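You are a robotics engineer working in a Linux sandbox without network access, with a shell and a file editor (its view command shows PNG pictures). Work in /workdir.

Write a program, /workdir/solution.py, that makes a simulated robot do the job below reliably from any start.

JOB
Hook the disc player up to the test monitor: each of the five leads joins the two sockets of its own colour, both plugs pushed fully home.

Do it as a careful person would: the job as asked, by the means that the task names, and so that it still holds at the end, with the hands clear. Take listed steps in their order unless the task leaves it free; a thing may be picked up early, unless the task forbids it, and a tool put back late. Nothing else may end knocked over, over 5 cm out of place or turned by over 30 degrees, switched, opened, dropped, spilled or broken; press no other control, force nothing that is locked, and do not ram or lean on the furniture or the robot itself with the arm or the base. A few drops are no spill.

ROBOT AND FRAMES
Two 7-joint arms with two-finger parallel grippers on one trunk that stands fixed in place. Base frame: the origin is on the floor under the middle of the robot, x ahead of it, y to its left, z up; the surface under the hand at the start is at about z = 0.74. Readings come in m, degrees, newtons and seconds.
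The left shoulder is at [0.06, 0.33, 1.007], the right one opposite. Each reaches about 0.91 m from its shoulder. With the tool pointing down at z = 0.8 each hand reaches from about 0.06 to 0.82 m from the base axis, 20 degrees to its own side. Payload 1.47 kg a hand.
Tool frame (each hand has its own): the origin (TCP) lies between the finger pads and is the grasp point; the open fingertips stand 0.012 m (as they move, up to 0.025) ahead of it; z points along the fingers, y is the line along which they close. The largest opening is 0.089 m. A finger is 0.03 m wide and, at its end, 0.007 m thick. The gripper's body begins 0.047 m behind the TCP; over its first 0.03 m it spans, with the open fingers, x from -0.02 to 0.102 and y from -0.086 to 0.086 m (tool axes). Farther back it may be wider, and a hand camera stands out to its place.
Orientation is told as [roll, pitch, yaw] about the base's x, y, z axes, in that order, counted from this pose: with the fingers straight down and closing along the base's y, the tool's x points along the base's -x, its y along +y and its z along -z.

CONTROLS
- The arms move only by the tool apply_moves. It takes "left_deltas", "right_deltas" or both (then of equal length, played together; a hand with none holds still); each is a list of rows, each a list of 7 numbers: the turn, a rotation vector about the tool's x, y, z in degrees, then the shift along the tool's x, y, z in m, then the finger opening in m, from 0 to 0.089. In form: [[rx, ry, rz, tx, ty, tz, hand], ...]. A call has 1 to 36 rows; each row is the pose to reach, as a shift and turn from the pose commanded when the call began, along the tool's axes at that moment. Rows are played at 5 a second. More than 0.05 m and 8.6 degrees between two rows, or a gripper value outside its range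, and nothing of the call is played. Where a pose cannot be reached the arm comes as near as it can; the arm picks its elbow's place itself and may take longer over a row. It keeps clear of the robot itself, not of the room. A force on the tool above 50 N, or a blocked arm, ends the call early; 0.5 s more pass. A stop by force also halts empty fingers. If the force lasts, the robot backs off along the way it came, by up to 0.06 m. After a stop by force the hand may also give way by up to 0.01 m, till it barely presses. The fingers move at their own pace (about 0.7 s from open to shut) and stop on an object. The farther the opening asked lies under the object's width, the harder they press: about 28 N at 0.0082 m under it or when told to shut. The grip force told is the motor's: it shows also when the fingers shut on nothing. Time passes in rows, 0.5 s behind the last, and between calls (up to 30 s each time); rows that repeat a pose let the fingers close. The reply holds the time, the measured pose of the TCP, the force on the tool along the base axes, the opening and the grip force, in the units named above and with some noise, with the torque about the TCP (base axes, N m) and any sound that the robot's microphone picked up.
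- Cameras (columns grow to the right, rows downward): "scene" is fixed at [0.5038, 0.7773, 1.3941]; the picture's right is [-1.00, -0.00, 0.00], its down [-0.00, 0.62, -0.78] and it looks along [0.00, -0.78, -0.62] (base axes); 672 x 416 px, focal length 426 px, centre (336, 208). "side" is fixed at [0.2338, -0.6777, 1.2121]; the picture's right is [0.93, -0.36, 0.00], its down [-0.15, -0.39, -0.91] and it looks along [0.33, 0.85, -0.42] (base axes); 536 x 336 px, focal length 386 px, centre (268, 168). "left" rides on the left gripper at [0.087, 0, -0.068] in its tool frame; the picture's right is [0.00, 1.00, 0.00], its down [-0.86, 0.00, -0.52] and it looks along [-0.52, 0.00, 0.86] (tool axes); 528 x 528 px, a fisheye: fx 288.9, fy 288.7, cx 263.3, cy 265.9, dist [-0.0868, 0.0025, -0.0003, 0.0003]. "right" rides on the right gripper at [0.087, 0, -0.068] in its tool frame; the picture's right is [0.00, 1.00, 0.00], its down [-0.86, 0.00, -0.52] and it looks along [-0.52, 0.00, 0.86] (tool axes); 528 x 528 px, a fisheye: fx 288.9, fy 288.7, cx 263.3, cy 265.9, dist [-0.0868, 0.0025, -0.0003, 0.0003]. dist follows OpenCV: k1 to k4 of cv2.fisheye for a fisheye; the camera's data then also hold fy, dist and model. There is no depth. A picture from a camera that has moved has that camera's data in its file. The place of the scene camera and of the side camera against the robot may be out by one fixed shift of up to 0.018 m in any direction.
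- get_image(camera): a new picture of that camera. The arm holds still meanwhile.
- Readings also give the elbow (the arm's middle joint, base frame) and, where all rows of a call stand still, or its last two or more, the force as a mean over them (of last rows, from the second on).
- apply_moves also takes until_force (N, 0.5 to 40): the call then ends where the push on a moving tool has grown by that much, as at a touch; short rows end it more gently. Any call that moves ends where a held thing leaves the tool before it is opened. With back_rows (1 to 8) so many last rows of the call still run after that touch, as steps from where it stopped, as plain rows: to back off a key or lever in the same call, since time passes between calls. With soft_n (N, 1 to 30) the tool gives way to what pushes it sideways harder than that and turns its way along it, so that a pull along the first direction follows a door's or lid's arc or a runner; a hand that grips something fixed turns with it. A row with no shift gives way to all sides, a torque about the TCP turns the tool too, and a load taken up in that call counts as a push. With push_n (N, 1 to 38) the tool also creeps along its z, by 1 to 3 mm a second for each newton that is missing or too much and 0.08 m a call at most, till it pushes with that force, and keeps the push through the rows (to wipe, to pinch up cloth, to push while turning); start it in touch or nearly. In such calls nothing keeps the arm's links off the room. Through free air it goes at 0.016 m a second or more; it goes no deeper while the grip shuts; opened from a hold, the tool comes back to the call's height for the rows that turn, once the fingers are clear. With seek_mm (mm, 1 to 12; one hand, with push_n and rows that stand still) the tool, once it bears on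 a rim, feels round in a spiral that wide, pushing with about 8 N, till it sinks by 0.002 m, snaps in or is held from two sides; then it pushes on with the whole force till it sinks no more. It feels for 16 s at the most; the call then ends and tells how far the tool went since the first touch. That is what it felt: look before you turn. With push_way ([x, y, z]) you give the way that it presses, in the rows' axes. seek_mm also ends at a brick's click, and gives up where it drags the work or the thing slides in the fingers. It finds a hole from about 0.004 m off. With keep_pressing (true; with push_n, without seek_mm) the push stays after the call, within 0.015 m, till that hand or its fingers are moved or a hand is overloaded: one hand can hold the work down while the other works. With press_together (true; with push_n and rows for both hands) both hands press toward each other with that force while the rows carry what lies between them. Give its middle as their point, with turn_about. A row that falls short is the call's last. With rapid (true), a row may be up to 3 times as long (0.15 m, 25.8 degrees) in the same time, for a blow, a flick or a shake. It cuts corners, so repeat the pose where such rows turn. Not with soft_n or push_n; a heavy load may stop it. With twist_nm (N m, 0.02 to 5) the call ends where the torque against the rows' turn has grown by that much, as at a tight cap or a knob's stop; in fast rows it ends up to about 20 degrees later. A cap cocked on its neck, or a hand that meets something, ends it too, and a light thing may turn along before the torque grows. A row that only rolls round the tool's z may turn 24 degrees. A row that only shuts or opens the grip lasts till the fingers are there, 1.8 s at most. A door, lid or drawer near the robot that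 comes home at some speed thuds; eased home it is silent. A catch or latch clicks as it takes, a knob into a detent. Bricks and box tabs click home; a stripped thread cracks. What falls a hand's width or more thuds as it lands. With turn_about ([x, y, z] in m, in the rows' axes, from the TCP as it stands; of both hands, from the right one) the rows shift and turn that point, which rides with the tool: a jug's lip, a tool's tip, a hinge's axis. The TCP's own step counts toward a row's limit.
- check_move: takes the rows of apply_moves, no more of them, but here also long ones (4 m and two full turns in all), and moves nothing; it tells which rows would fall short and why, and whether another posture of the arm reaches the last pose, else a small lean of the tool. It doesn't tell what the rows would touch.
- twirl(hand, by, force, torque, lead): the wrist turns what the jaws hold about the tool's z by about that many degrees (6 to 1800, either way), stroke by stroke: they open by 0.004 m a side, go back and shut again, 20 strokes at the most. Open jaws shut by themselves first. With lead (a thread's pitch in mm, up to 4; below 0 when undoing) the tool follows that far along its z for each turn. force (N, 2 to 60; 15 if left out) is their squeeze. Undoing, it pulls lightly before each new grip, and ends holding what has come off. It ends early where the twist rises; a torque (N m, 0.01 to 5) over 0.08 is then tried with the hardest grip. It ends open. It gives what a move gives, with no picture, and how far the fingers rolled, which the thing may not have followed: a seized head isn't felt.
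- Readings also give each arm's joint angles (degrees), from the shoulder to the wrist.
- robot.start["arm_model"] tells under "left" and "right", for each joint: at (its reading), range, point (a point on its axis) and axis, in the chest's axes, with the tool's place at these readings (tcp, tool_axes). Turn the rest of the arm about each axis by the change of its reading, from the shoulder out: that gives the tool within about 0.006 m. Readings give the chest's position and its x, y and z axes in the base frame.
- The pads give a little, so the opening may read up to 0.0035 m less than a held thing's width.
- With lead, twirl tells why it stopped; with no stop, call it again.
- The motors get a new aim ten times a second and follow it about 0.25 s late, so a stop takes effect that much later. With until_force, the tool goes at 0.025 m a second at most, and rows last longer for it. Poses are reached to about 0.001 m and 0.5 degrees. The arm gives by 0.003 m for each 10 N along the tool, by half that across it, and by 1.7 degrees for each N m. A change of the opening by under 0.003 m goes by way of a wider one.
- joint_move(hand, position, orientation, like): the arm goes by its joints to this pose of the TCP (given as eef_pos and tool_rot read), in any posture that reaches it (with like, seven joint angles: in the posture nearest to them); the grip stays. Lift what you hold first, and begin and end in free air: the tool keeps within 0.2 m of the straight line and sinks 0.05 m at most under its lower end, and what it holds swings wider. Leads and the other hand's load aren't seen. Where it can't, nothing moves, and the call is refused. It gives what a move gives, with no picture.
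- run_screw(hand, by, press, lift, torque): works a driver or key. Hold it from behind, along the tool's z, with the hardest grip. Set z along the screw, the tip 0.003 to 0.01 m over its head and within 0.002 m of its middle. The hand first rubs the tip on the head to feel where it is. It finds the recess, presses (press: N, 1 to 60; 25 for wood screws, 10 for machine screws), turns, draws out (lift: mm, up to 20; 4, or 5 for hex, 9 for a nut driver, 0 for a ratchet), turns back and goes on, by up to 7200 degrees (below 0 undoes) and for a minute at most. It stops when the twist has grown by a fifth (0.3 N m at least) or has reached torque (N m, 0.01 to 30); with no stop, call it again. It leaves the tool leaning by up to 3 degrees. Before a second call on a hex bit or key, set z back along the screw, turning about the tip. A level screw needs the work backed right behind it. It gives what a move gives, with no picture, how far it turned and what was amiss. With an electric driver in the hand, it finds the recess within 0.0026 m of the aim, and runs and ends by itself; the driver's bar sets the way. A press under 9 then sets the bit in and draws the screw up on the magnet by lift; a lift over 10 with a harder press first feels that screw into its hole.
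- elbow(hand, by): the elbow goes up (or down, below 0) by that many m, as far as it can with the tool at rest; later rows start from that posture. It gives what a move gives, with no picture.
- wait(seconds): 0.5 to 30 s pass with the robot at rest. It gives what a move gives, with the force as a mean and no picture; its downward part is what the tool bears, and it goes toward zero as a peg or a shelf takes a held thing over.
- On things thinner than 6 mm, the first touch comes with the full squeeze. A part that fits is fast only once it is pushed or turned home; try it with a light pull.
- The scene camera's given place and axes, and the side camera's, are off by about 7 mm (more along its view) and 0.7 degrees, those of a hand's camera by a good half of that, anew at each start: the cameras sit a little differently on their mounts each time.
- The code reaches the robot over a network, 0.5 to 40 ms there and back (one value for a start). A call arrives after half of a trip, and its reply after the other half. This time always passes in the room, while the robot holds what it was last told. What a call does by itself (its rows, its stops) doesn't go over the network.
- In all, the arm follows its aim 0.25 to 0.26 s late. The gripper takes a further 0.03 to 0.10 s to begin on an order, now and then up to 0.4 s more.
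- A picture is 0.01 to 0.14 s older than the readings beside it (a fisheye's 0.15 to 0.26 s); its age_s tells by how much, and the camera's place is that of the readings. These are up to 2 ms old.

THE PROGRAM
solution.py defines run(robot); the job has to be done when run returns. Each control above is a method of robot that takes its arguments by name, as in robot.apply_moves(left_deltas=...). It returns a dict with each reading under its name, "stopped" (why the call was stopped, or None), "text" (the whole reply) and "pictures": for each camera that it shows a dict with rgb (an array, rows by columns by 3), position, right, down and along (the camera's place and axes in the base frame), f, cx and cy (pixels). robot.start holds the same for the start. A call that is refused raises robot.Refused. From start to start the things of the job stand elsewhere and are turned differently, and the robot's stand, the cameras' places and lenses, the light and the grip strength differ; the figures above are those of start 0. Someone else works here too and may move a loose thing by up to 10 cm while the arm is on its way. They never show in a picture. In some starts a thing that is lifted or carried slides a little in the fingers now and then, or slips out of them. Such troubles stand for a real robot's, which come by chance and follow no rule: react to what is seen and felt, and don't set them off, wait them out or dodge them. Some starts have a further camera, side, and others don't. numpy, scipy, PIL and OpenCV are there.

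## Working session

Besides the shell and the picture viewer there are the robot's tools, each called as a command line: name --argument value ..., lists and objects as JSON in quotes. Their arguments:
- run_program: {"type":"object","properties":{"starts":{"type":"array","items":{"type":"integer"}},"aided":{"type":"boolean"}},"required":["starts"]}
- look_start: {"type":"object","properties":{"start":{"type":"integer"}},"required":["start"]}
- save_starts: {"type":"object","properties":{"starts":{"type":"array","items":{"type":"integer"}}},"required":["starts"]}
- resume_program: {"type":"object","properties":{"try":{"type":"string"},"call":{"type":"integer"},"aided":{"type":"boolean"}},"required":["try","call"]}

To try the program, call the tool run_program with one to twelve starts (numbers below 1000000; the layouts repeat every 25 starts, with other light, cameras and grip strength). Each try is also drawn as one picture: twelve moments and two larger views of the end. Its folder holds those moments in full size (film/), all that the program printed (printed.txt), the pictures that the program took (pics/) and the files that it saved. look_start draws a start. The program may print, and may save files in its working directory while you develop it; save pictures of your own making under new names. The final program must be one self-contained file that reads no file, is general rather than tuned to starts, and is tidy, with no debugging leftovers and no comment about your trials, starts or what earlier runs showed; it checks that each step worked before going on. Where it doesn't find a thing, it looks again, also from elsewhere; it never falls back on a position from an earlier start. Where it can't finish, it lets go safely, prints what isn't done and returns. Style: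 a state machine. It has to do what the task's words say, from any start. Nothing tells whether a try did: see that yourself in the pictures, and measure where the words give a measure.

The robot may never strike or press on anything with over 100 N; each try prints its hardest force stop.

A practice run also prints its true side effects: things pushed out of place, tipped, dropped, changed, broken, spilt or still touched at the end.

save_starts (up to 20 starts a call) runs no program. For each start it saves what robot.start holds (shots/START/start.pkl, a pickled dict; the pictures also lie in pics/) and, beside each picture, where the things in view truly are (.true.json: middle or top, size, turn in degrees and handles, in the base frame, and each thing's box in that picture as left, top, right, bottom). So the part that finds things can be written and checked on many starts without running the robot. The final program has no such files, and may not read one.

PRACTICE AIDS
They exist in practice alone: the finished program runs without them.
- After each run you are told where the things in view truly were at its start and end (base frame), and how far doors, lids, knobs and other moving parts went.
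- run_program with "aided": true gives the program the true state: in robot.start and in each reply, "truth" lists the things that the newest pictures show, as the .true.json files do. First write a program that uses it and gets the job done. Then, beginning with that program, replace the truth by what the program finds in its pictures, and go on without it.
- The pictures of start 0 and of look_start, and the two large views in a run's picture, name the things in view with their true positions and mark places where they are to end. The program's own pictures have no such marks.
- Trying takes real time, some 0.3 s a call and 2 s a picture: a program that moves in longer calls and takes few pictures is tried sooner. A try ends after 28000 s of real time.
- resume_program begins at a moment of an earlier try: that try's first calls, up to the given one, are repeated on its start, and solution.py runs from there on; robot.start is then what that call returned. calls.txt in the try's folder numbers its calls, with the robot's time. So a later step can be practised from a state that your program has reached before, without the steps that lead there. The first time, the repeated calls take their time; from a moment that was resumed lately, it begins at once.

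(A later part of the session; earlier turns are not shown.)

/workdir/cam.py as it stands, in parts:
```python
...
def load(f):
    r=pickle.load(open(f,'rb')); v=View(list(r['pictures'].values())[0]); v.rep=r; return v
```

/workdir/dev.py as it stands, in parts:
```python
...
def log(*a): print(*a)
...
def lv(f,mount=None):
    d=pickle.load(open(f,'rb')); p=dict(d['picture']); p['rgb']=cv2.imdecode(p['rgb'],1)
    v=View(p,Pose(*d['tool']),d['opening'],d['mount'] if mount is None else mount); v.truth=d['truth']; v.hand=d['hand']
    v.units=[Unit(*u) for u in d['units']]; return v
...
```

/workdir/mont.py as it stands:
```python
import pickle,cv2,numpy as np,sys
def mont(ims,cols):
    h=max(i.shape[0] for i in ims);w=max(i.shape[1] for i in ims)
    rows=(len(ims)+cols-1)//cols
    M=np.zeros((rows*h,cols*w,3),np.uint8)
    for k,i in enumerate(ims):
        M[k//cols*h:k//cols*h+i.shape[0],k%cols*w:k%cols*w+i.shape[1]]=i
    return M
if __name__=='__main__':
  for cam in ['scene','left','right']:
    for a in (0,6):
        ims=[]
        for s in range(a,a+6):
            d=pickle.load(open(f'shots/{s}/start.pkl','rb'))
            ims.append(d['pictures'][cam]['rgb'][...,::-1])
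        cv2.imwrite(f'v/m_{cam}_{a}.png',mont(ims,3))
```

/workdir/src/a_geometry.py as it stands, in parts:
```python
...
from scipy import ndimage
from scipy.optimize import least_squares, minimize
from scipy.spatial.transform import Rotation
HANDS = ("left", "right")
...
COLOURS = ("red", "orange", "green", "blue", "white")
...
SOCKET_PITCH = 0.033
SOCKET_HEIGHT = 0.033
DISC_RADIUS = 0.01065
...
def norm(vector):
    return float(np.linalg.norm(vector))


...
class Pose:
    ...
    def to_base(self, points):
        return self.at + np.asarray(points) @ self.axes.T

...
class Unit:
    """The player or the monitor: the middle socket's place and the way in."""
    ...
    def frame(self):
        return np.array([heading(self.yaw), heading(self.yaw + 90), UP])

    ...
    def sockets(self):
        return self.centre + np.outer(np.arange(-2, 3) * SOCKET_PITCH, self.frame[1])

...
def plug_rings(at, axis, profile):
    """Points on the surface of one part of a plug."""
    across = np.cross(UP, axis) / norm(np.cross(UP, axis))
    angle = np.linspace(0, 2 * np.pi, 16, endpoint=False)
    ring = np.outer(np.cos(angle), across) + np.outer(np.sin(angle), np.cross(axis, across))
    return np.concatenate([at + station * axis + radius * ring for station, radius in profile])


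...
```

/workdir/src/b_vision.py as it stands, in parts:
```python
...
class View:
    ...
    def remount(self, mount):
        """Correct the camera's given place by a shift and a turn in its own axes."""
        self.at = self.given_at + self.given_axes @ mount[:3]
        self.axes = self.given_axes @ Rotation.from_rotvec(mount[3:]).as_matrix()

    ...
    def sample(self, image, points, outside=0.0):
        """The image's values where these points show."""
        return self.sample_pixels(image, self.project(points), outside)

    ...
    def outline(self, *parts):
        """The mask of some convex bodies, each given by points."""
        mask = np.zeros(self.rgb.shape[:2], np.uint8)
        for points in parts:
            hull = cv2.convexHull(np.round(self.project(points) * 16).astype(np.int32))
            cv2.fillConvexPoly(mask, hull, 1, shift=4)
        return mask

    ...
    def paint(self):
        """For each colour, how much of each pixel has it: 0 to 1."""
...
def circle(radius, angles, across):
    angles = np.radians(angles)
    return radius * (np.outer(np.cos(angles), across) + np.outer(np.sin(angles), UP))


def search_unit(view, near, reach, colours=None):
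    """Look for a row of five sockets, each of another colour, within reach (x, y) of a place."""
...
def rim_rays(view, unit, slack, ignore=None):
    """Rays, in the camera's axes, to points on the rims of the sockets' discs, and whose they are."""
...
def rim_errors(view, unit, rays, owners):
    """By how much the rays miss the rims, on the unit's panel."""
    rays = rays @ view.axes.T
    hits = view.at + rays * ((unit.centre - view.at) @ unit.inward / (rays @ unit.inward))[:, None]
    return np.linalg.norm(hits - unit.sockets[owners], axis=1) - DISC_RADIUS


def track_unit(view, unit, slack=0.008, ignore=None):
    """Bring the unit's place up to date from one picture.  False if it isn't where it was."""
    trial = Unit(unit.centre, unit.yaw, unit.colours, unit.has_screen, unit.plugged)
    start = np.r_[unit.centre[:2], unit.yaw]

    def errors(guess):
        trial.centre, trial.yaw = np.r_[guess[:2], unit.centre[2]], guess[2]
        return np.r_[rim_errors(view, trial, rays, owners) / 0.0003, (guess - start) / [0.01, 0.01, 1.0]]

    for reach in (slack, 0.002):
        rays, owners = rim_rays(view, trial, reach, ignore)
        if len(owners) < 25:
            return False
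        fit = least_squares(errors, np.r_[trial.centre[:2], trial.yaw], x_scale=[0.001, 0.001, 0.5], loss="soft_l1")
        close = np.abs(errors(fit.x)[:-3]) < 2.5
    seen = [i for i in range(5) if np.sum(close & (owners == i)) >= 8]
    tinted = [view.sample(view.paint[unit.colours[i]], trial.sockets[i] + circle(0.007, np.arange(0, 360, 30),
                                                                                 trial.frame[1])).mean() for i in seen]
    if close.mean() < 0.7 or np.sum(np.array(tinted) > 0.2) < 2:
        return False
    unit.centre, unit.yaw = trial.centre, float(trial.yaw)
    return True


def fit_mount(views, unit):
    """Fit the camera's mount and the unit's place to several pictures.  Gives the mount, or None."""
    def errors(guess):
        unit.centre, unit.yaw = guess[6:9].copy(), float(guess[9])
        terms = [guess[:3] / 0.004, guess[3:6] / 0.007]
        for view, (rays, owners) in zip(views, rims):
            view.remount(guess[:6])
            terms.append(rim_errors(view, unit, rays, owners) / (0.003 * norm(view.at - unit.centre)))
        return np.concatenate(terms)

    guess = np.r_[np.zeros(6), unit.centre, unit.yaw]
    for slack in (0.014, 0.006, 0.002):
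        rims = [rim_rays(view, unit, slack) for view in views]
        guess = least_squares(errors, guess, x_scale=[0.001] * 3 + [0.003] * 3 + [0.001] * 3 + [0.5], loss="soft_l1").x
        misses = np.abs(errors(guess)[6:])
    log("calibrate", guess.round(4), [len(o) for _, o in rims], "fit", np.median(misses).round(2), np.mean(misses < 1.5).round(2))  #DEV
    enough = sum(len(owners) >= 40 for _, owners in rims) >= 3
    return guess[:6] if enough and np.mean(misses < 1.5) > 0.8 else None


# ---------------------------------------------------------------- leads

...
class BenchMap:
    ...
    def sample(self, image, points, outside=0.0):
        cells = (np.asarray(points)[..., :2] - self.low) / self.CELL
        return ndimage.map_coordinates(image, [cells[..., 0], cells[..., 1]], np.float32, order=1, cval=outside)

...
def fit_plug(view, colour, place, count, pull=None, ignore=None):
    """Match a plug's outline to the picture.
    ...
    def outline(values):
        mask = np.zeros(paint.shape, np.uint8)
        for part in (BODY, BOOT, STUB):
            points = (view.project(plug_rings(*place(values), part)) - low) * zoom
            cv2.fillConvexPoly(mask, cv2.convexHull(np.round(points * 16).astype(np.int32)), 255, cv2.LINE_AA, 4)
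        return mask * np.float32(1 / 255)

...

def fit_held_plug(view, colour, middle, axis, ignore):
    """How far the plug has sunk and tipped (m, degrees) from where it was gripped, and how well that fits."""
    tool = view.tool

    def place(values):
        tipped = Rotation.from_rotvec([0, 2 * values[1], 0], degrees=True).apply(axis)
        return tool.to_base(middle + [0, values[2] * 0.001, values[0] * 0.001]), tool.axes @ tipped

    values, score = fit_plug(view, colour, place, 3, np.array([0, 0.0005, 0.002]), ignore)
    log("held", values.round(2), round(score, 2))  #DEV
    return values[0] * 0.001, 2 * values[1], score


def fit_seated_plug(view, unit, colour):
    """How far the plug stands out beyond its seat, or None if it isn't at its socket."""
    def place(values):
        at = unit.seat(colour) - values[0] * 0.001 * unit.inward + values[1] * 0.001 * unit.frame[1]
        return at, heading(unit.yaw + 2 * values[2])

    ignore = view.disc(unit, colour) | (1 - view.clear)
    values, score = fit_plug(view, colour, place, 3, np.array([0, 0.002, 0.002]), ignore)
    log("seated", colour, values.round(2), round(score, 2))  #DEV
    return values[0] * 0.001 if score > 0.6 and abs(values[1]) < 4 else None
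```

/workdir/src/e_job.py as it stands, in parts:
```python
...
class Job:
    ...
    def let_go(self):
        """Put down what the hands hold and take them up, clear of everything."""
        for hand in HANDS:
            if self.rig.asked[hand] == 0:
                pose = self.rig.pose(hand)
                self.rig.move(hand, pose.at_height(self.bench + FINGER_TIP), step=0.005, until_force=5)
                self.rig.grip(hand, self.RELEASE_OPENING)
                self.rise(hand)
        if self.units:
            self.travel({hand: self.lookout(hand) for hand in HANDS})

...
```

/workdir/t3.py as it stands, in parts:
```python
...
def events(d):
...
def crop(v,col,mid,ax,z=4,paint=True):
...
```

View /workdir/v/a.png

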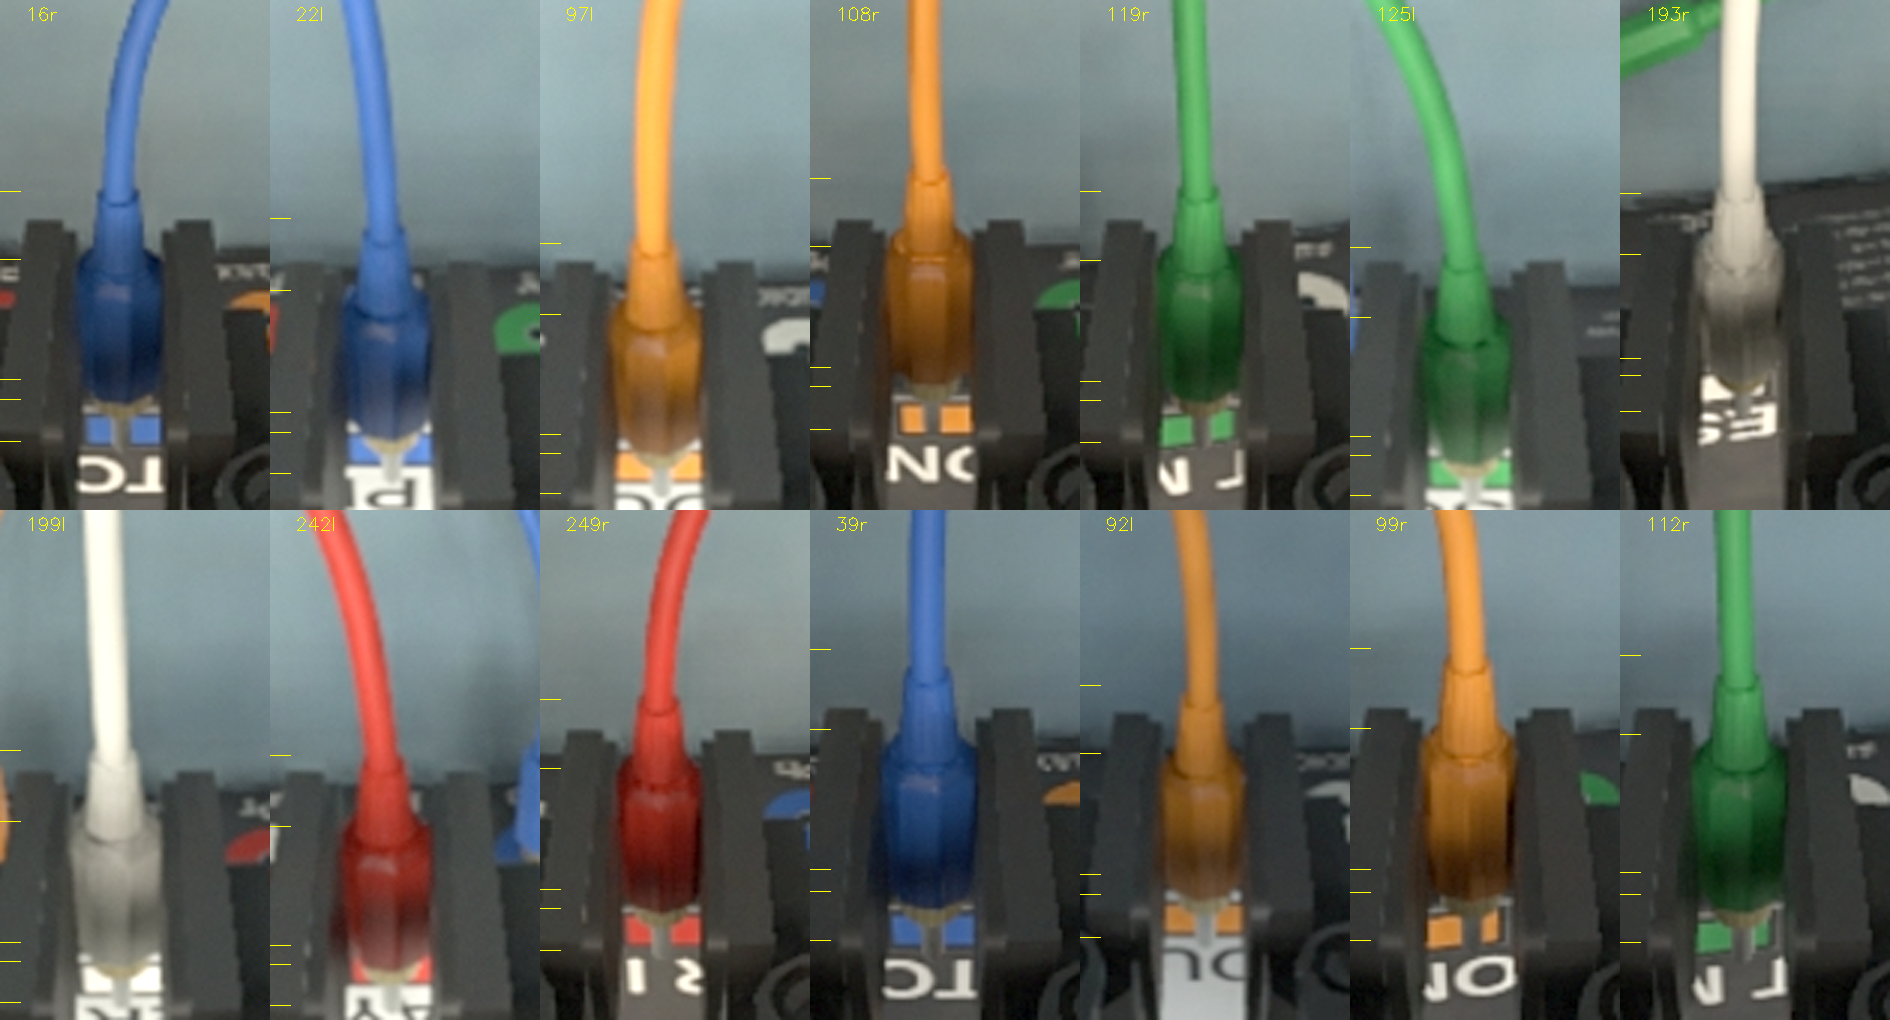

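```bash
cd /workdir; for s in 10 1; do echo == $s; awk '/^STEP/{st=$2" "$3} /^aimed/{print st; p=1} p{print} /^STATE RELEASE/{p=0}' runs/008_start$s/log.txt | sed -e 's/apply //; s/until_force/u/; s/\["stopped in row \([0-9]*\).*asked[^"]*"/[STOP \1/' | cut -c1-150 | grep -v STATE; done | head -120; grep -n "^unit \|^units" runs/008_start10/log.txt | tail -3; grep -n "^unit \|^units" runs/008_start1/log.txt | tail -3
```

```text
== 10
blue left
aimed [-2.0648 -0.9183  0.0658]
   #57 t=83.5 {'u': 6} l n14 [0.6508, 0.2691, 0.7957] [0.1, 0.4, -2.1] F[0.4, -0.5, 0.0] w0.0132 [STOP 13]
pushed [6.7072 0.457  0.157 ]
   #58 t=85.0 {'u': 15} l n5 [0.6513, 0.2692, 0.7956] [0.2, 0.3, -2.4] F[-7.2, 2.2, 2.6] w0.0132 
   #59 t=86.5 {'u': 15} l n5 [0.6557, 0.2688, 0.7955] [0.3, 0.3, -2.3] F[-7.9, 2.5, 2.9] w0.0132 ['heard: snap']
   #60 t=87.7 {'u': 10} l n3 [0.6577, 0.2691, 0.7954] [0.3, 0.6, -2.4] F[-12.1, 2.1, 4.1] w0.0132 
home 0.0135 [-12.1   2.1   4.1]
orange left
aimed [-2.7432  0.2303 -0.2818]
   #304 t=511.9 {'u': 6} l n14 [0.6485, 0.1703, 0.7917] [0.2, 0.1, -2.1] F[0.6, 0.3, 0.4] w0.0129 [STOP 14]
pushed [ 7.8173  0.5803 -0.2381]
   #305 t=513.4 {'u': 15} l n5 [0.6494, 0.1702, 0.7918] [0.3, 0.4, -2.0] F[-8.0, 3.2, 2.7] w0.0129 
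   #306 t=514.9 {'u': 15} l n5 [0.6535, 0.1694, 0.7918] [0.2, 0.4, -2.1] F[-7.7, 2.1, 2.6] w0.0129 
   #307 t=516.5 {'u': 15} l n5 [0.657, 0.1685, 0.7917] [0.2, 0.6, -2.2] F[-9.2, 2.9, 3.7] w0.0129 ['heard: snap']
   #308 t=517.9 {'u': 10} l n4 [0.6586, 0.1679, 0.7917] [0.0, 0.5, -2.3] F[2.6, -0.8, -1.3] w0.0129 [STOP 4]
home 0.0179 [ 2.6 -0.8 -1.3]
orange right
aimed [-3.5724 -0.5032 -0.564 ]
   #336 t=562.5 {'u': 6} r n15 [0.6716, -0.0382, 0.7946] [0.2, 0.9, 0.6] F[-3.4, 1.1, -3.9] w0.0129 
pushed [ 8.4361  1.0181 -2.8494]
   #337 t=564.0 {'u': 15} r n5 [0.674, -0.038, 0.795] [0.1, 0.9, 0.7] F[-7.5, 0.8, -1.4] w0.0129 
   #338 t=565.6 {'u': 15} r n5 [0.6775, -0.0382, 0.7948] [0.1, 1.0, 0.7] F[-8.0, 0.0, -2.5] w0.0129 
   #339 t=567.1 {'u': 15} r n5 [0.6795, -0.0381, 0.7949] [0.1, 1.2, 0.7] F[-14.7, -1.3, 1.2] w0.0129 ['heard: snap']
   #340 t=568.2 {'u': 10} r n3 [0.6834, -0.0376, 0.7942] [0.1, 1.4, 0.7] F[-12.4, -0.5, -1.8] w0.0129 
home 0.02 [-12.4  -0.5  -1.8]
green left
aimed [-2.1941  0.6667 -0.1826]
   #390 t=649.2 {'u': 6} l n14 [0.6535, 0.2994, 0.7913] [-0.1, 0.0, -0.9] F[0.5, 0.1, 0.3] w0.0128 [STOP 14]
pushed [ 6.8099  0.5296 -0.2826]
   #391 t=650.7 {'u': 15} l n5 [0.6544, 0.2994, 0.7916] [-0.1, 0.3, -1.0] F[-8.1, 0.2, 2.9] w0.0128 
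   #392 t=652.2 {'u': 15} l n5 [0.6588, 0.2993, 0.7916] [0.1, 0.4, -0.9] F[-8.8, 0.9, 2.9] w0.0128 ['heard: snap']
   #393 t=653.6 {'u': 10} l n3 [0.6608, 0.2995, 0.7913] [0.1, 0.5, -0.9] F[2.8, -0.2, -0.7] w0.0128 [STOP 3]
home 0.0139 [ 2.8 -0.2 -0.7]
red left
aimed [-2.9195  0.483   0.3649]
   #798 t=1291.6 {'u': 6} l n14 [0.6546, 0.2341, 0.7915] [0.2, 0.5, -1.7] F[-0.5, 0.5, -0.9] w0.0126 [STOP 14]
pushed [ 7.5732  0.7977 -0.3051]
   #799 t=1292.9 {'u': 15} l n4 [0.6553, 0.2339, 0.7919] [0.4, 1.0, -1.5] F[-8.6, 2.9, 0.9] w0.0126 
   #800 t=1294.2 {'u': 15} l n4 [0.6599, 0.2338, 0.7918] [0.4, 1.0, -1.5] F[-7.9, 3.6, 0.1] w0.0126 ['heard: snap']
   #801 t=1295.3 {'u': 10} l n3 [0.6614, 0.2332, 0.7916] [0.4, 1.1, -1.6] F[-11.9, 2.7, 2.0] w0.0126 
home 0.0142 [-11.9   2.7   2. ]
red right
aimed [-3.1651  0.5904  0.4665]
   #949 t=1523.4 {'u': 6} r n15 [0.6761, -0.1042, 0.7913] [0.4, 0.7, 1.0] F[0.3, 1.9, -3.8] w0.0130 [STOP 15]
pushed [ 8.3584  0.2396 -2.0162]
   #950 t=1524.7 {'u': 15} r n4 [0.6766, -0.1041, 0.7915] [0.0, 0.9, 1.1] F[-7.0, 1.2, -2.4] w0.0130 
   #951 t=1526.1 {'u': 15} r n4 [0.6806, -0.104, 0.7914] [0.0, 0.9, 1.1] F[-8.3, -0.1, -1.3] w0.0130 ['heard: snap']
   #952 t=1527.4 {'u': 10} r n4 [0.682, -0.1039, 0.7916] [0.0, 1.2, 1.1] F[-12.6, -0.2, 0.3] w0.0130 
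home 0.0141 [-12.6  -0.2   0.3]
== 1
orange left
aimed [-3.0447 -0.127  -0.5943]
   #273 t=479.8 {'u': 6} l n15 [0.686, 0.224, 0.7912] [0.0, 0.4, 2.3] F[-1.0, 1.0, 0.0] w0.0125 [STOP 13]
pushed [ 5.8231  0.6935 -0.0062]
   #274 t=481.1 {'u': 15} l n4 [0.6867, 0.2239, 0.7912] [0.1, 0.5, 2.5] F[-7.0, 2.6, 0.0] w0.0125 
   #275 t=482.4 {'u': 15} l n4 [0.69, 0.2238, 0.791] [0.1, 0.5, 2.4] F[-8.3, 1.7, 0.5] w0.0125 ['heard: snap']
   #276 t=484.0 {'u': 10} l n4 [0.6924, 0.2237, 0.7909] [0.0, 0.4, 2.4] F[0.3, 0.0, -0.9] w0.0125 [STOP 4]
home 0.0122 [ 0.3  0.  -0.9]
orange right
aimed [-3.2365  0.0115  0.5854]
   #319 t=548.6 {'u': 6} r n15 [0.6474, 0.0184, 0.792] [10.1, 0.3, -0.7] F[-3.1, 1.9, -1.6] w0.0129 
pushed [ 9.2746e+00  2.4000e-03 -2.3214e+00]
   #320 t=550.0 {'u': 15} r n4 [0.6491, 0.0187, 0.7922] [10.0, 0.7, -0.7] F[-9.4, -0.1, 0.9] w0.0129 
   #321 t=551.3 {'u': 15} r n4 [0.6529, 0.0185, 0.792] [10.0, 0.6, -0.8] F[-10.2, -1.2, 2.3] w0.0129 ['heard: snap']
   #322 t=552.6 {'u': 10} r n4 [0.6546, 0.0182, 0.7922] [10.0, 0.8, -0.8] F[-12.7, -1.3, 2.6] w0.0129 
home 0.0163 [-12.7  -1.3   2.6]
green left
aimed [-3.3549 -0.7136  1.0212]
   #365 t=621.8 {'u': 6} l n15 [0.6796, 0.3552, 0.79] [0.2, 0.2, 2.2] F[1.8, 0.0, -1.6] w0.0129 [STOP 13]
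pushed [ 6.036   0.935  -1.3946]
   #366 t=623.3 {'u': 15} l n5 [0.6797, 0.3551, 0.7902] [0.4, 0.6, 2.3] F[-7.0, 1.6, 0.9] w0.0129 
   #367 t=624.8 {'u': 15} l n5 [0.6835, 0.3554, 0.7904] [0.3, 0.7, 2.3] F[-9.2, 0.7, 0.3] w0.0129 
   #368 t=626.3 {'u': 15} l n5 [0.6858, 0.3555, 0.7905] [0.4, 1.0, 2.3] F[-14.9, 1.2, 3.0] w0.0129 ['heard: snap']
   #369 t=627.9 {'u': 10} l n4 [0.6886, 0.3568, 0.7902] [0.3, 0.8, 2.4] F[-1.3, 1.6, -2.0] w0.0129 [STOP 4]
home 0.0149 [-1.3  1.6 -2. ]
red left
aimed [-3.3451  0.2566  0.7194]
   #876 t=1486.3 {'u': 6} l n15 [0.685, 0.2909, 0.7907] [-0.1, 0.1, 1.7] F[1.9, 0.6, -1.4] w0.0128 [STOP 12]
pushed [ 5.4306  0.6755 -0.6382]
   #877 t=1487.8 {'u': 15} l n5 [0.6857, 0.2909, 0.791] [0.0, 0.7, 1.7] F[-7.8, 2.2, 0.8] w0.0128 
   #878 t=1489.3 {'u': 15} l n5 [0.6901, 0.291, 0.7911] [0.0, 0.7, 1.7] F[-7.2, 3.3, 0.5] w0.0128 ['heard: snap']
   #879 t=1490.5 {'u': 10} l n3 [0.6907, 0.291, 0.7911] [0.1, 0.8, 1.7] F[-13.3, 3.9, 3.8] w0.0128 
home 0.0109 [-13.3   3.9   3.8]
1440:unit [ 0.6991 -0.0383  0.7735] 0.588 by [-0.0002 -0.0004  0.    ]
1474:unit [ 0.6995 -0.0382  0.7735] 0.6602 by [ 0.0006 -0.0001  0.    ]
1508:unit [ 0.6993 -0.0378  0.7735] 0.6879 by [0.0001 0.0005 0.    ]
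1668:unit [ 0.6728 -0.0108  0.7737] -3.2661 by [ 0.0009 -0.0002  0.    ]
1702:unit [ 0.673  -0.0105  0.7737] -3.309 by [0.001  0.0002 0.    ]
1736:unit [ 0.6729 -0.0106  0.7737] -3.3694 by [0.0007 0.0001 0.    ]
```

```bash
cd /workdir; grep -c "not located" runs/008_start1/log.txt runs/008_start10/log.txt; grep -B1 "not located" runs/008_start1/log.txt | grep VIEW | head -20 | awk '{printf "%s%s ", $3,$4}'; echo; grep "^units" runs/008_start1/log.txt; python3 - <<'E'
import re
s=open('src/a_geometry.py').read()
s=s.replace("SOCKET_HEIGHT = 0.033","SOCKET_HEIGHT = 0.032")
s=s.replace("from scipy.optimize import least_squares, minimize","from scipy.optimize import least_squares, linear_sum_assignment, minimize")
open('src/a_geometry.py','w').write(s)
s=open('src/b_vision.py').read()
a=s.index("def fit_mount"); b=s.index("# ---------------------------------------------------------------- leads")
s=s[:a]+'''def fit_mount(views, unit, height=None):
    """Fit the camera's mount and the unit's place to several pictures.  Gives the mount, or None.

    The sockets' height is fitted as well, unless it is given.
    """
    def errors(guess):
        unit.centre, unit.yaw = np.r_[guess[6:8], height or guess[8]], float(guess[9])
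        terms = [guess[:3] / 0.004, guess[3:6] / 0.007]
        for view, (rays, owners) in zip(views, rims):
            view.remount(guess[:6])
            terms.append(rim_errors(view, unit, rays, owners) / (0.003 * norm(view.at - unit.centre)))
        return np.concatenate(terms)

    guess = np.r_[np.zeros(6), unit.centre, unit.yaw]
    for slack in (0.004, 0.002) if height else (0.014, 0.006, 0.002):
        rims = [rim_rays(view, unit, slack) for view in views]
        guess = least_squares(errors, guess, x_scale=[0.001] * 3 + [0.003] * 3 + [0.001] * 3 + [0.5], loss="soft_l1").x
        misses = np.abs(errors(guess)[6:])
    log("calibrate", guess.round(4), [len(o) for _, o in rims], "fit", np.median(misses).round(2), np.mean(misses < 1.5).round(2))  #DEV
    enough = sum(len(owners) >= 40 for _, owners in rims) >= 3
    return guess[:6] if enough and np.mean(misses < 1.5) > 0.8 else None


def disc_paint(view, unit, index, colour):
    """How much of this colour a socket's disc shows."""
    ring = unit.sockets[index] + circle(0.0075, np.arange(0, 360, 20), unit.frame[1])
    return float(view.sample(view.paint[colour] * view.clear, ring).mean())


def read_row(views, unit):
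    """Settle which five marks on the panel are the sockets, and their colours.  False if that is in doubt."""
    def worst_rim(trial):
        counts = np.zeros(5)
        for view in views:
            rays, owners = rim_rays(view, trial, 0.001)
            counts += np.bincount(owners[np.abs(rim_errors(view, trial, rays, owners)) < 0.0007], minlength=5)
        log("rims", counts)  #DEV
        return counts.min()

    trials = [Unit(unit.centre + slot * SOCKET_PITCH * unit.frame[1], unit.yaw, ()) for slot in (-1, 0, 1)]
    counts = [worst_rim(trial) for trial in trials]
    unit.centre = trials[int(np.argmax(counts))].centre
    table = np.array([[max(disc_paint(view, unit, index, colour) for view in views) for colour in COLOURS]
                      for index in range(5)])
    chosen = linear_sum_assignment(-table)
    unit.colours = tuple(COLOURS[k] for k in chosen[1])
    log("row", unit.colours, table[chosen].round(2))  #DEV
    return max(counts) >= 60 and np.sum(table[chosen] > 0.5) >= 4


'''+s[b:]
old=s[s.index("    tinted = [view.sample"):s.index("        return False\n    unit.centre, unit.yaw = trial.centre")]
s=s.replace(old,'''    if close.mean() < 0.7 or sum(disc_paint(view, trial, i, unit.colours[i]) > 0.2 for i in seen) < 2:
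''')
open('src/b_vision.py','w').write(s)
E
cat > t7.py <<'E'
from dev import *
for d in sys.argv[1:]:
    V=[lv(f'{d}/v{i:03d}.pkl',np.zeros(6)) for i in range(12)]
    U={};M={}
    for k,(h,y) in enumerate(zip(HANDS,(0.26,-0.08))):
        for aside in (0,0.13,-0.13):
            u=search_unit(V[k],np.array([0.71,y+aside,0.772]),(0.12,0.08))
            if u and all(norm(u.centre-o.centre)>0.2 for o in U.values()): break
        U[h]=u; print(h,u)
        fit_mount(V[2+k::2],u); print(read_row(V[2+k::2],u))
    z=np.mean([u.centre[2] for u in U.values()])-0.0005
    for k,h in enumerate(HANDS):
        M[h]=fit_mount(V[2+k::2],U[h],z); print(U[h])
    pickle.dump((M,{h:(u.centre,u.yaw,u.colours) for h,u in U.items()}),open(d+'/cal.pk','wb'))
E
python3 t7.py runs/008_start1 runs/008_start10
```

```text
runs/008_start1/log.txt:21
runs/008_start10/log.txt:0
25right 26right 27right 32right 33right 34right 51right 52right 53right 58right 59right 60right 65right 66right 67right 72right 73right 74right 85right 86right 
units [(array([0.7096, 0.2901, 0.7717]), 2.0, False), (array([ 0.6727, -0.0107,  0.7737]), -3.4, True)]
left Unit(centre=array([0.706, 0.286, 0.772]), yaw=np.float64(3.0), colours=('orange', 'white', 'red', 'blue', 'green'), has_screen=False, plugged=set())
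calibrate [ 1.5000e-03  1.0000e-03 -1.1400e-02 -9.5000e-03  4.3000e-03  0.0000e+00
  7.0960e-01  2.9010e-01  7.7170e-01  2.0362e+00] [238, 167, 240, 173, 223] fit 0.18 1.0
rims [  7. 186. 192. 187. 233.]
rims [182. 190. 193. 233. 228.]
rims [193. 196. 236. 229.   4.]
row ('orange', 'white', 'red', 'blue', 'green') [1. 1. 1. 1. 1.]
True
right Unit(centre=array([ 0.666, -0.012,  0.772]), yaw=np.float64(-3.0), colours=('white', 'red', 'blue', 'orange', 'green'), has_screen=False, plugged=set())
calibrate [ 2.5000e-03  6.4000e-03  5.8000e-03  4.2000e-03 -3.0000e-04 -1.7000e-03
  6.7270e-01 -1.0700e-02  7.7370e-01 -3.4479e+00] [202, 108, 200, 135, 181] fit 0.18 0.96
rims [  6.   1. 232. 190. 185.]
rims [  0. 235. 192. 177. 183.]
rims [236. 192. 176. 182. 121.]
row ('red', 'blue', 'orange', 'green', 'white') [1. 1. 1. 1. 1.]
True
calibrate [ 1.6000e-03  1.4000e-03 -1.1800e-02 -9.4000e-03  4.5000e-03  0.0000e+00
  7.0960e-01  2.9020e-01  7.7170e-01  2.0411e+00] [238, 166, 240, 172, 223] fit 0.19 1.0
Unit(centre=array([0.70957697, 0.29019347, 0.77217569]), yaw=2.0411442901545884, colours=('orange', 'white', 'red', 'blue', 'green'), has_screen=False, plugged=set())
calibrate [ 2.7000e-03  5.2000e-03  7.3000e-03  3.9000e-03  4.0000e-04 -2.1000e-03
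  6.7420e-01  2.2500e-02  7.7320e-01 -3.5338e+00] [240, 103, 216, 174, 181] fit 0.21 1.0
Unit(centre=array([0.67418684, 0.02253368, 0.77217569]), yaw=-3.5338220198247363, colours=('red', 'blue', 'orange', 'green', 'white'), has_screen=False, plugged=set())
left Unit(centre=array([0.68 , 0.23 , 0.772]), yaw=np.float64(-1.5), colours=('orange', 'white', 'red', 'blue', 'green'), has_screen=False, plugged=set())
calibrate [ 9.0000e-04 -4.3000e-03  4.7000e-03  6.0000e-04  1.0700e-02  7.3000e-03
  6.7440e-01  2.3460e-01  7.7140e-01 -2.2636e+00] [240, 155, 240, 167, 204] fit 0.26 1.0
rims [  7. 177. 176. 188. 235.]
rims [171. 172. 179. 222. 205.]
rims [172. 179. 222. 205.   4.]
row ('orange', 'white', 'red', 'blue', 'green') [1. 1. 1. 1. 1.]
True
right Unit(centre=array([ 0.696, -0.042,  0.772]), yaw=np.float64(0.0), colours=('red', 'blue', 'orange', 'green', 'white'), has_screen=False, plugged=set())
calibrate [ 2.500e-03  1.000e-04 -4.200e-03 -4.700e-03  2.200e-03  9.000e-04
  6.959e-01 -3.900e-02  7.735e-01  5.945e-01] [240, 144, 240, 175, 212] fit 0.15 1.0
rims [  0. 226. 235. 191. 172.]
rims [225. 235. 191. 177. 177.]
rims [240. 192. 174. 179.   6.]
row ('red', 'blue', 'orange', 'green', 'white') [1. 1. 1. 1. 1.]
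True
calibrate [ 9.0000e-04 -3.9000e-03  4.3000e-03  8.0000e-04  1.0900e-02  7.3000e-03
  6.7440e-01  2.3470e-01  7.7510e-01 -2.2558e+00] [240, 152, 240, 167, 204] fit 0.24 1.0
Unit(centre=array([0.67444524, 0.23467106, 0.7719629 ]), yaw=-2.255794768193863, colours=('orange', 'white', 'red', 'blue', 'green'), has_screen=False, plugged=set())
calibrate [ 2.600e-03 -1.100e-03 -3.100e-03 -5.300e-03  2.900e-03  7.000e-04
  6.959e-01 -3.870e-02  7.775e-01  6.280e-01] [240, 144, 240, 174, 212] fit 0.22 1.0
Unit(centre=array([ 0.69585432, -0.03868331,  0.7719629 ]), yaw=0.6279609031104081, colours=('red', 'blue', 'orange', 'green', 'white'), has_screen=False, plugged=set())
```

```bash
cd /workdir; python3 - <<'E'
s=open('src/b_vision.py').read()
a=s.index("def fit_held_plug"); b=s.index("def fit_seated_plug")
s=s[:a]+'''def fit_held_plug(view, colour, middle, axis):
    """How far the plug has sunk in the fingers since it was gripped, or None if the picture doesn't tell.

    Only its back counts: the front lies in the fingers' shadow.
    """
    tool = view.tool

    def place(values):
        return tool.to_base(middle + [0, values[1] * 0.001, values[0] * 0.001]), tool.axes @ axis

    front = view.outline(plug_rings(*place(np.zeros(2)), ((0.009, 0.011), (0.03, 0.011))))
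    values, score = fit_plug(view, colour, place, 2, np.array([0.0003, 0.002]), front)
    log("held", values.round(2), round(score, 2))  #DEV
    return values[0] * 0.001 if score > 0.75 else None


'''+s[b:]
open('src/b_vision.py','w').write(s)
E
cat > t8.py <<'E'
from t3 import *
import dev
dev.log=lambda *a:None
for d in ('runs/008_start10','runs/008_start1'):
    M,_=pickle.load(open(d+'/cal.pk','rb')); res={}
    for view,col,st,mid,ax in events(d):
        n=view-1 if st=='INSERT' else view
        v=lv(f'{d}/v{n:03d}.pkl')
        r=fit_held_plug(v,col,mid,ax)
        res.setdefault((col,v.hand,st[:3]),[]).append(None if r is None else round(float(r)*1000,1))
    for k in sorted(res): print(k,res[k])
E
python3 t8.py
```

```text
('blue', 'left', 'INS') [-1.0]
('blue', 'left', 'TAK') [-0.7]
('blue', 'right', 'INS') [-0.5, -0.3, -0.1, 0.3, -0.3, 0.3, 0.5, -0.3, -0.4, 0.0, -0.8]
('blue', 'right', 'TAK') [-1.0, 0.5, -0.4, -0.4, -0.8, -0.8, -0.5, -0.7, -1.3, -1.1, -1.0]
('green', 'left', 'INS') [-1.3]
('green', 'left', 'TAK') [0.2]
('green', 'right', 'INS') [1.3, 0.6, -0.6, -0.9, 0.4, 0.8, 0.5, -3.2, -2.8, -3.7, -4.4]
('green', 'right', 'TAK') [-0.1, -0.3, 0.0, -0.6, 0.2, -0.1, -0.4, -3.4, -4.1, -4.8, -5.4]
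('orange', 'left', 'INS') [1.0]
('orange', 'left', 'TAK') [0.7]
('orange', 'right', 'INS') [1.5]
('orange', 'right', 'TAK') [0.3]
('red', 'left', 'INS') [-0.5]
('red', 'left', 'TAK') [0.8]
('red', 'right', 'INS') [0.3, -0.6, -0.2, -0.3, 0.1, -1.1, -0.3]
('red', 'right', 'TAK') [0.2, -0.3, -0.5, 0.1, -0.6, -0.0, 0.4]
('white', 'left', 'INS') [0.4]
('white', 'left', 'TAK') [0.1]
('white', 'right', 'INS') [5.0, None]
('white', 'right', 'TAK') [-0.7, None]
('blue', 'right', 'INS') [-3.1, -3.2, -2.8]
('blue', 'right', 'TAK') [-0.1, -0.1, -0.6, -0.8, -0.2, -0.9, 0.1, -0.7, -0.0]
('green', 'left', 'INS') [-1.9]
('green', 'left', 'TAK') [1.7]
('green', 'right', 'INS') [-2.6, -1.9, -2.9, -3.3, -2.6, -6.2, -5.0, -5.4, -6.1]
('green', 'right', 'TAK') [0.5, 2.5, -1.1, -0.8, 0.1, -5.8, -3.3, -5.0, -5.4]
('orange', 'left', 'INS') [-1.4]
('orange', 'left', 'TAK') [5.5]
('orange', 'right', 'INS') [-1.6, -1.1]
('orange', 'right', 'TAK') [-0.8, -0.4, 0.1]
('red', 'left', 'INS') [-2.9]
('red', 'left', 'TAK') [-0.1]
('red', 'right', 'INS') [-3.0, -2.1, -3.5, -3.1, -3.8, -3.7, -3.7, -3.5, -4.3, -4.3, -4.3]
('red', 'right', 'TAK') [-2.3, -0.4, -0.9, 0.5, -0.3, -0.1, -1.0, -0.3, -1.5, -1.8, -0.7]
('white', 'left', 'INS') [-1.0, -2.2, 0.7, 1.1, -0.9, -1.3, -2.3, -1.3, -1.1, -1.4]
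('white', 'left', 'TAK') [None, None, 1.0, 1.2, -0.3, -0.7, None, None, None, None]
('white', 'right', 'INS') [-0.6, 2.0]
('white', 'right', 'TAK') [-0.2, 1.2]
```

```bash
cd /workdir; cat > t8.py <<'E'
from t3 import *
import dev
dev.log=lambda *a:None
ims=[]
for d in ('runs/008_start10','runs/008_start1'):
    seen=set()
    for view,col,st,mid,ax in events(d):
        n=view-1 if st=='INSERT' else view
        v=lv(f'{d}/v{n:03d}.pkl')
        r=fit_held_plug(v,col,mid,ax)
        if (r is None or abs(r)>0.0028) and (col,v.hand,st,r is None) not in seen:
            seen.add((col,v.hand,st,r is None))
            im=crop(v,col,mid,ax,3); cv2.putText(im,f'{n}{v.hand[0]} {st[:3]} {r and round(r*1000,1)}',(5,20),0,0.6,(0,255,255),1); ims.append(im)
print(len(ims)); cv2.imwrite('v/a.png',mont(ims[:12],4))
E
python3 t8.py
```

```text
12
```

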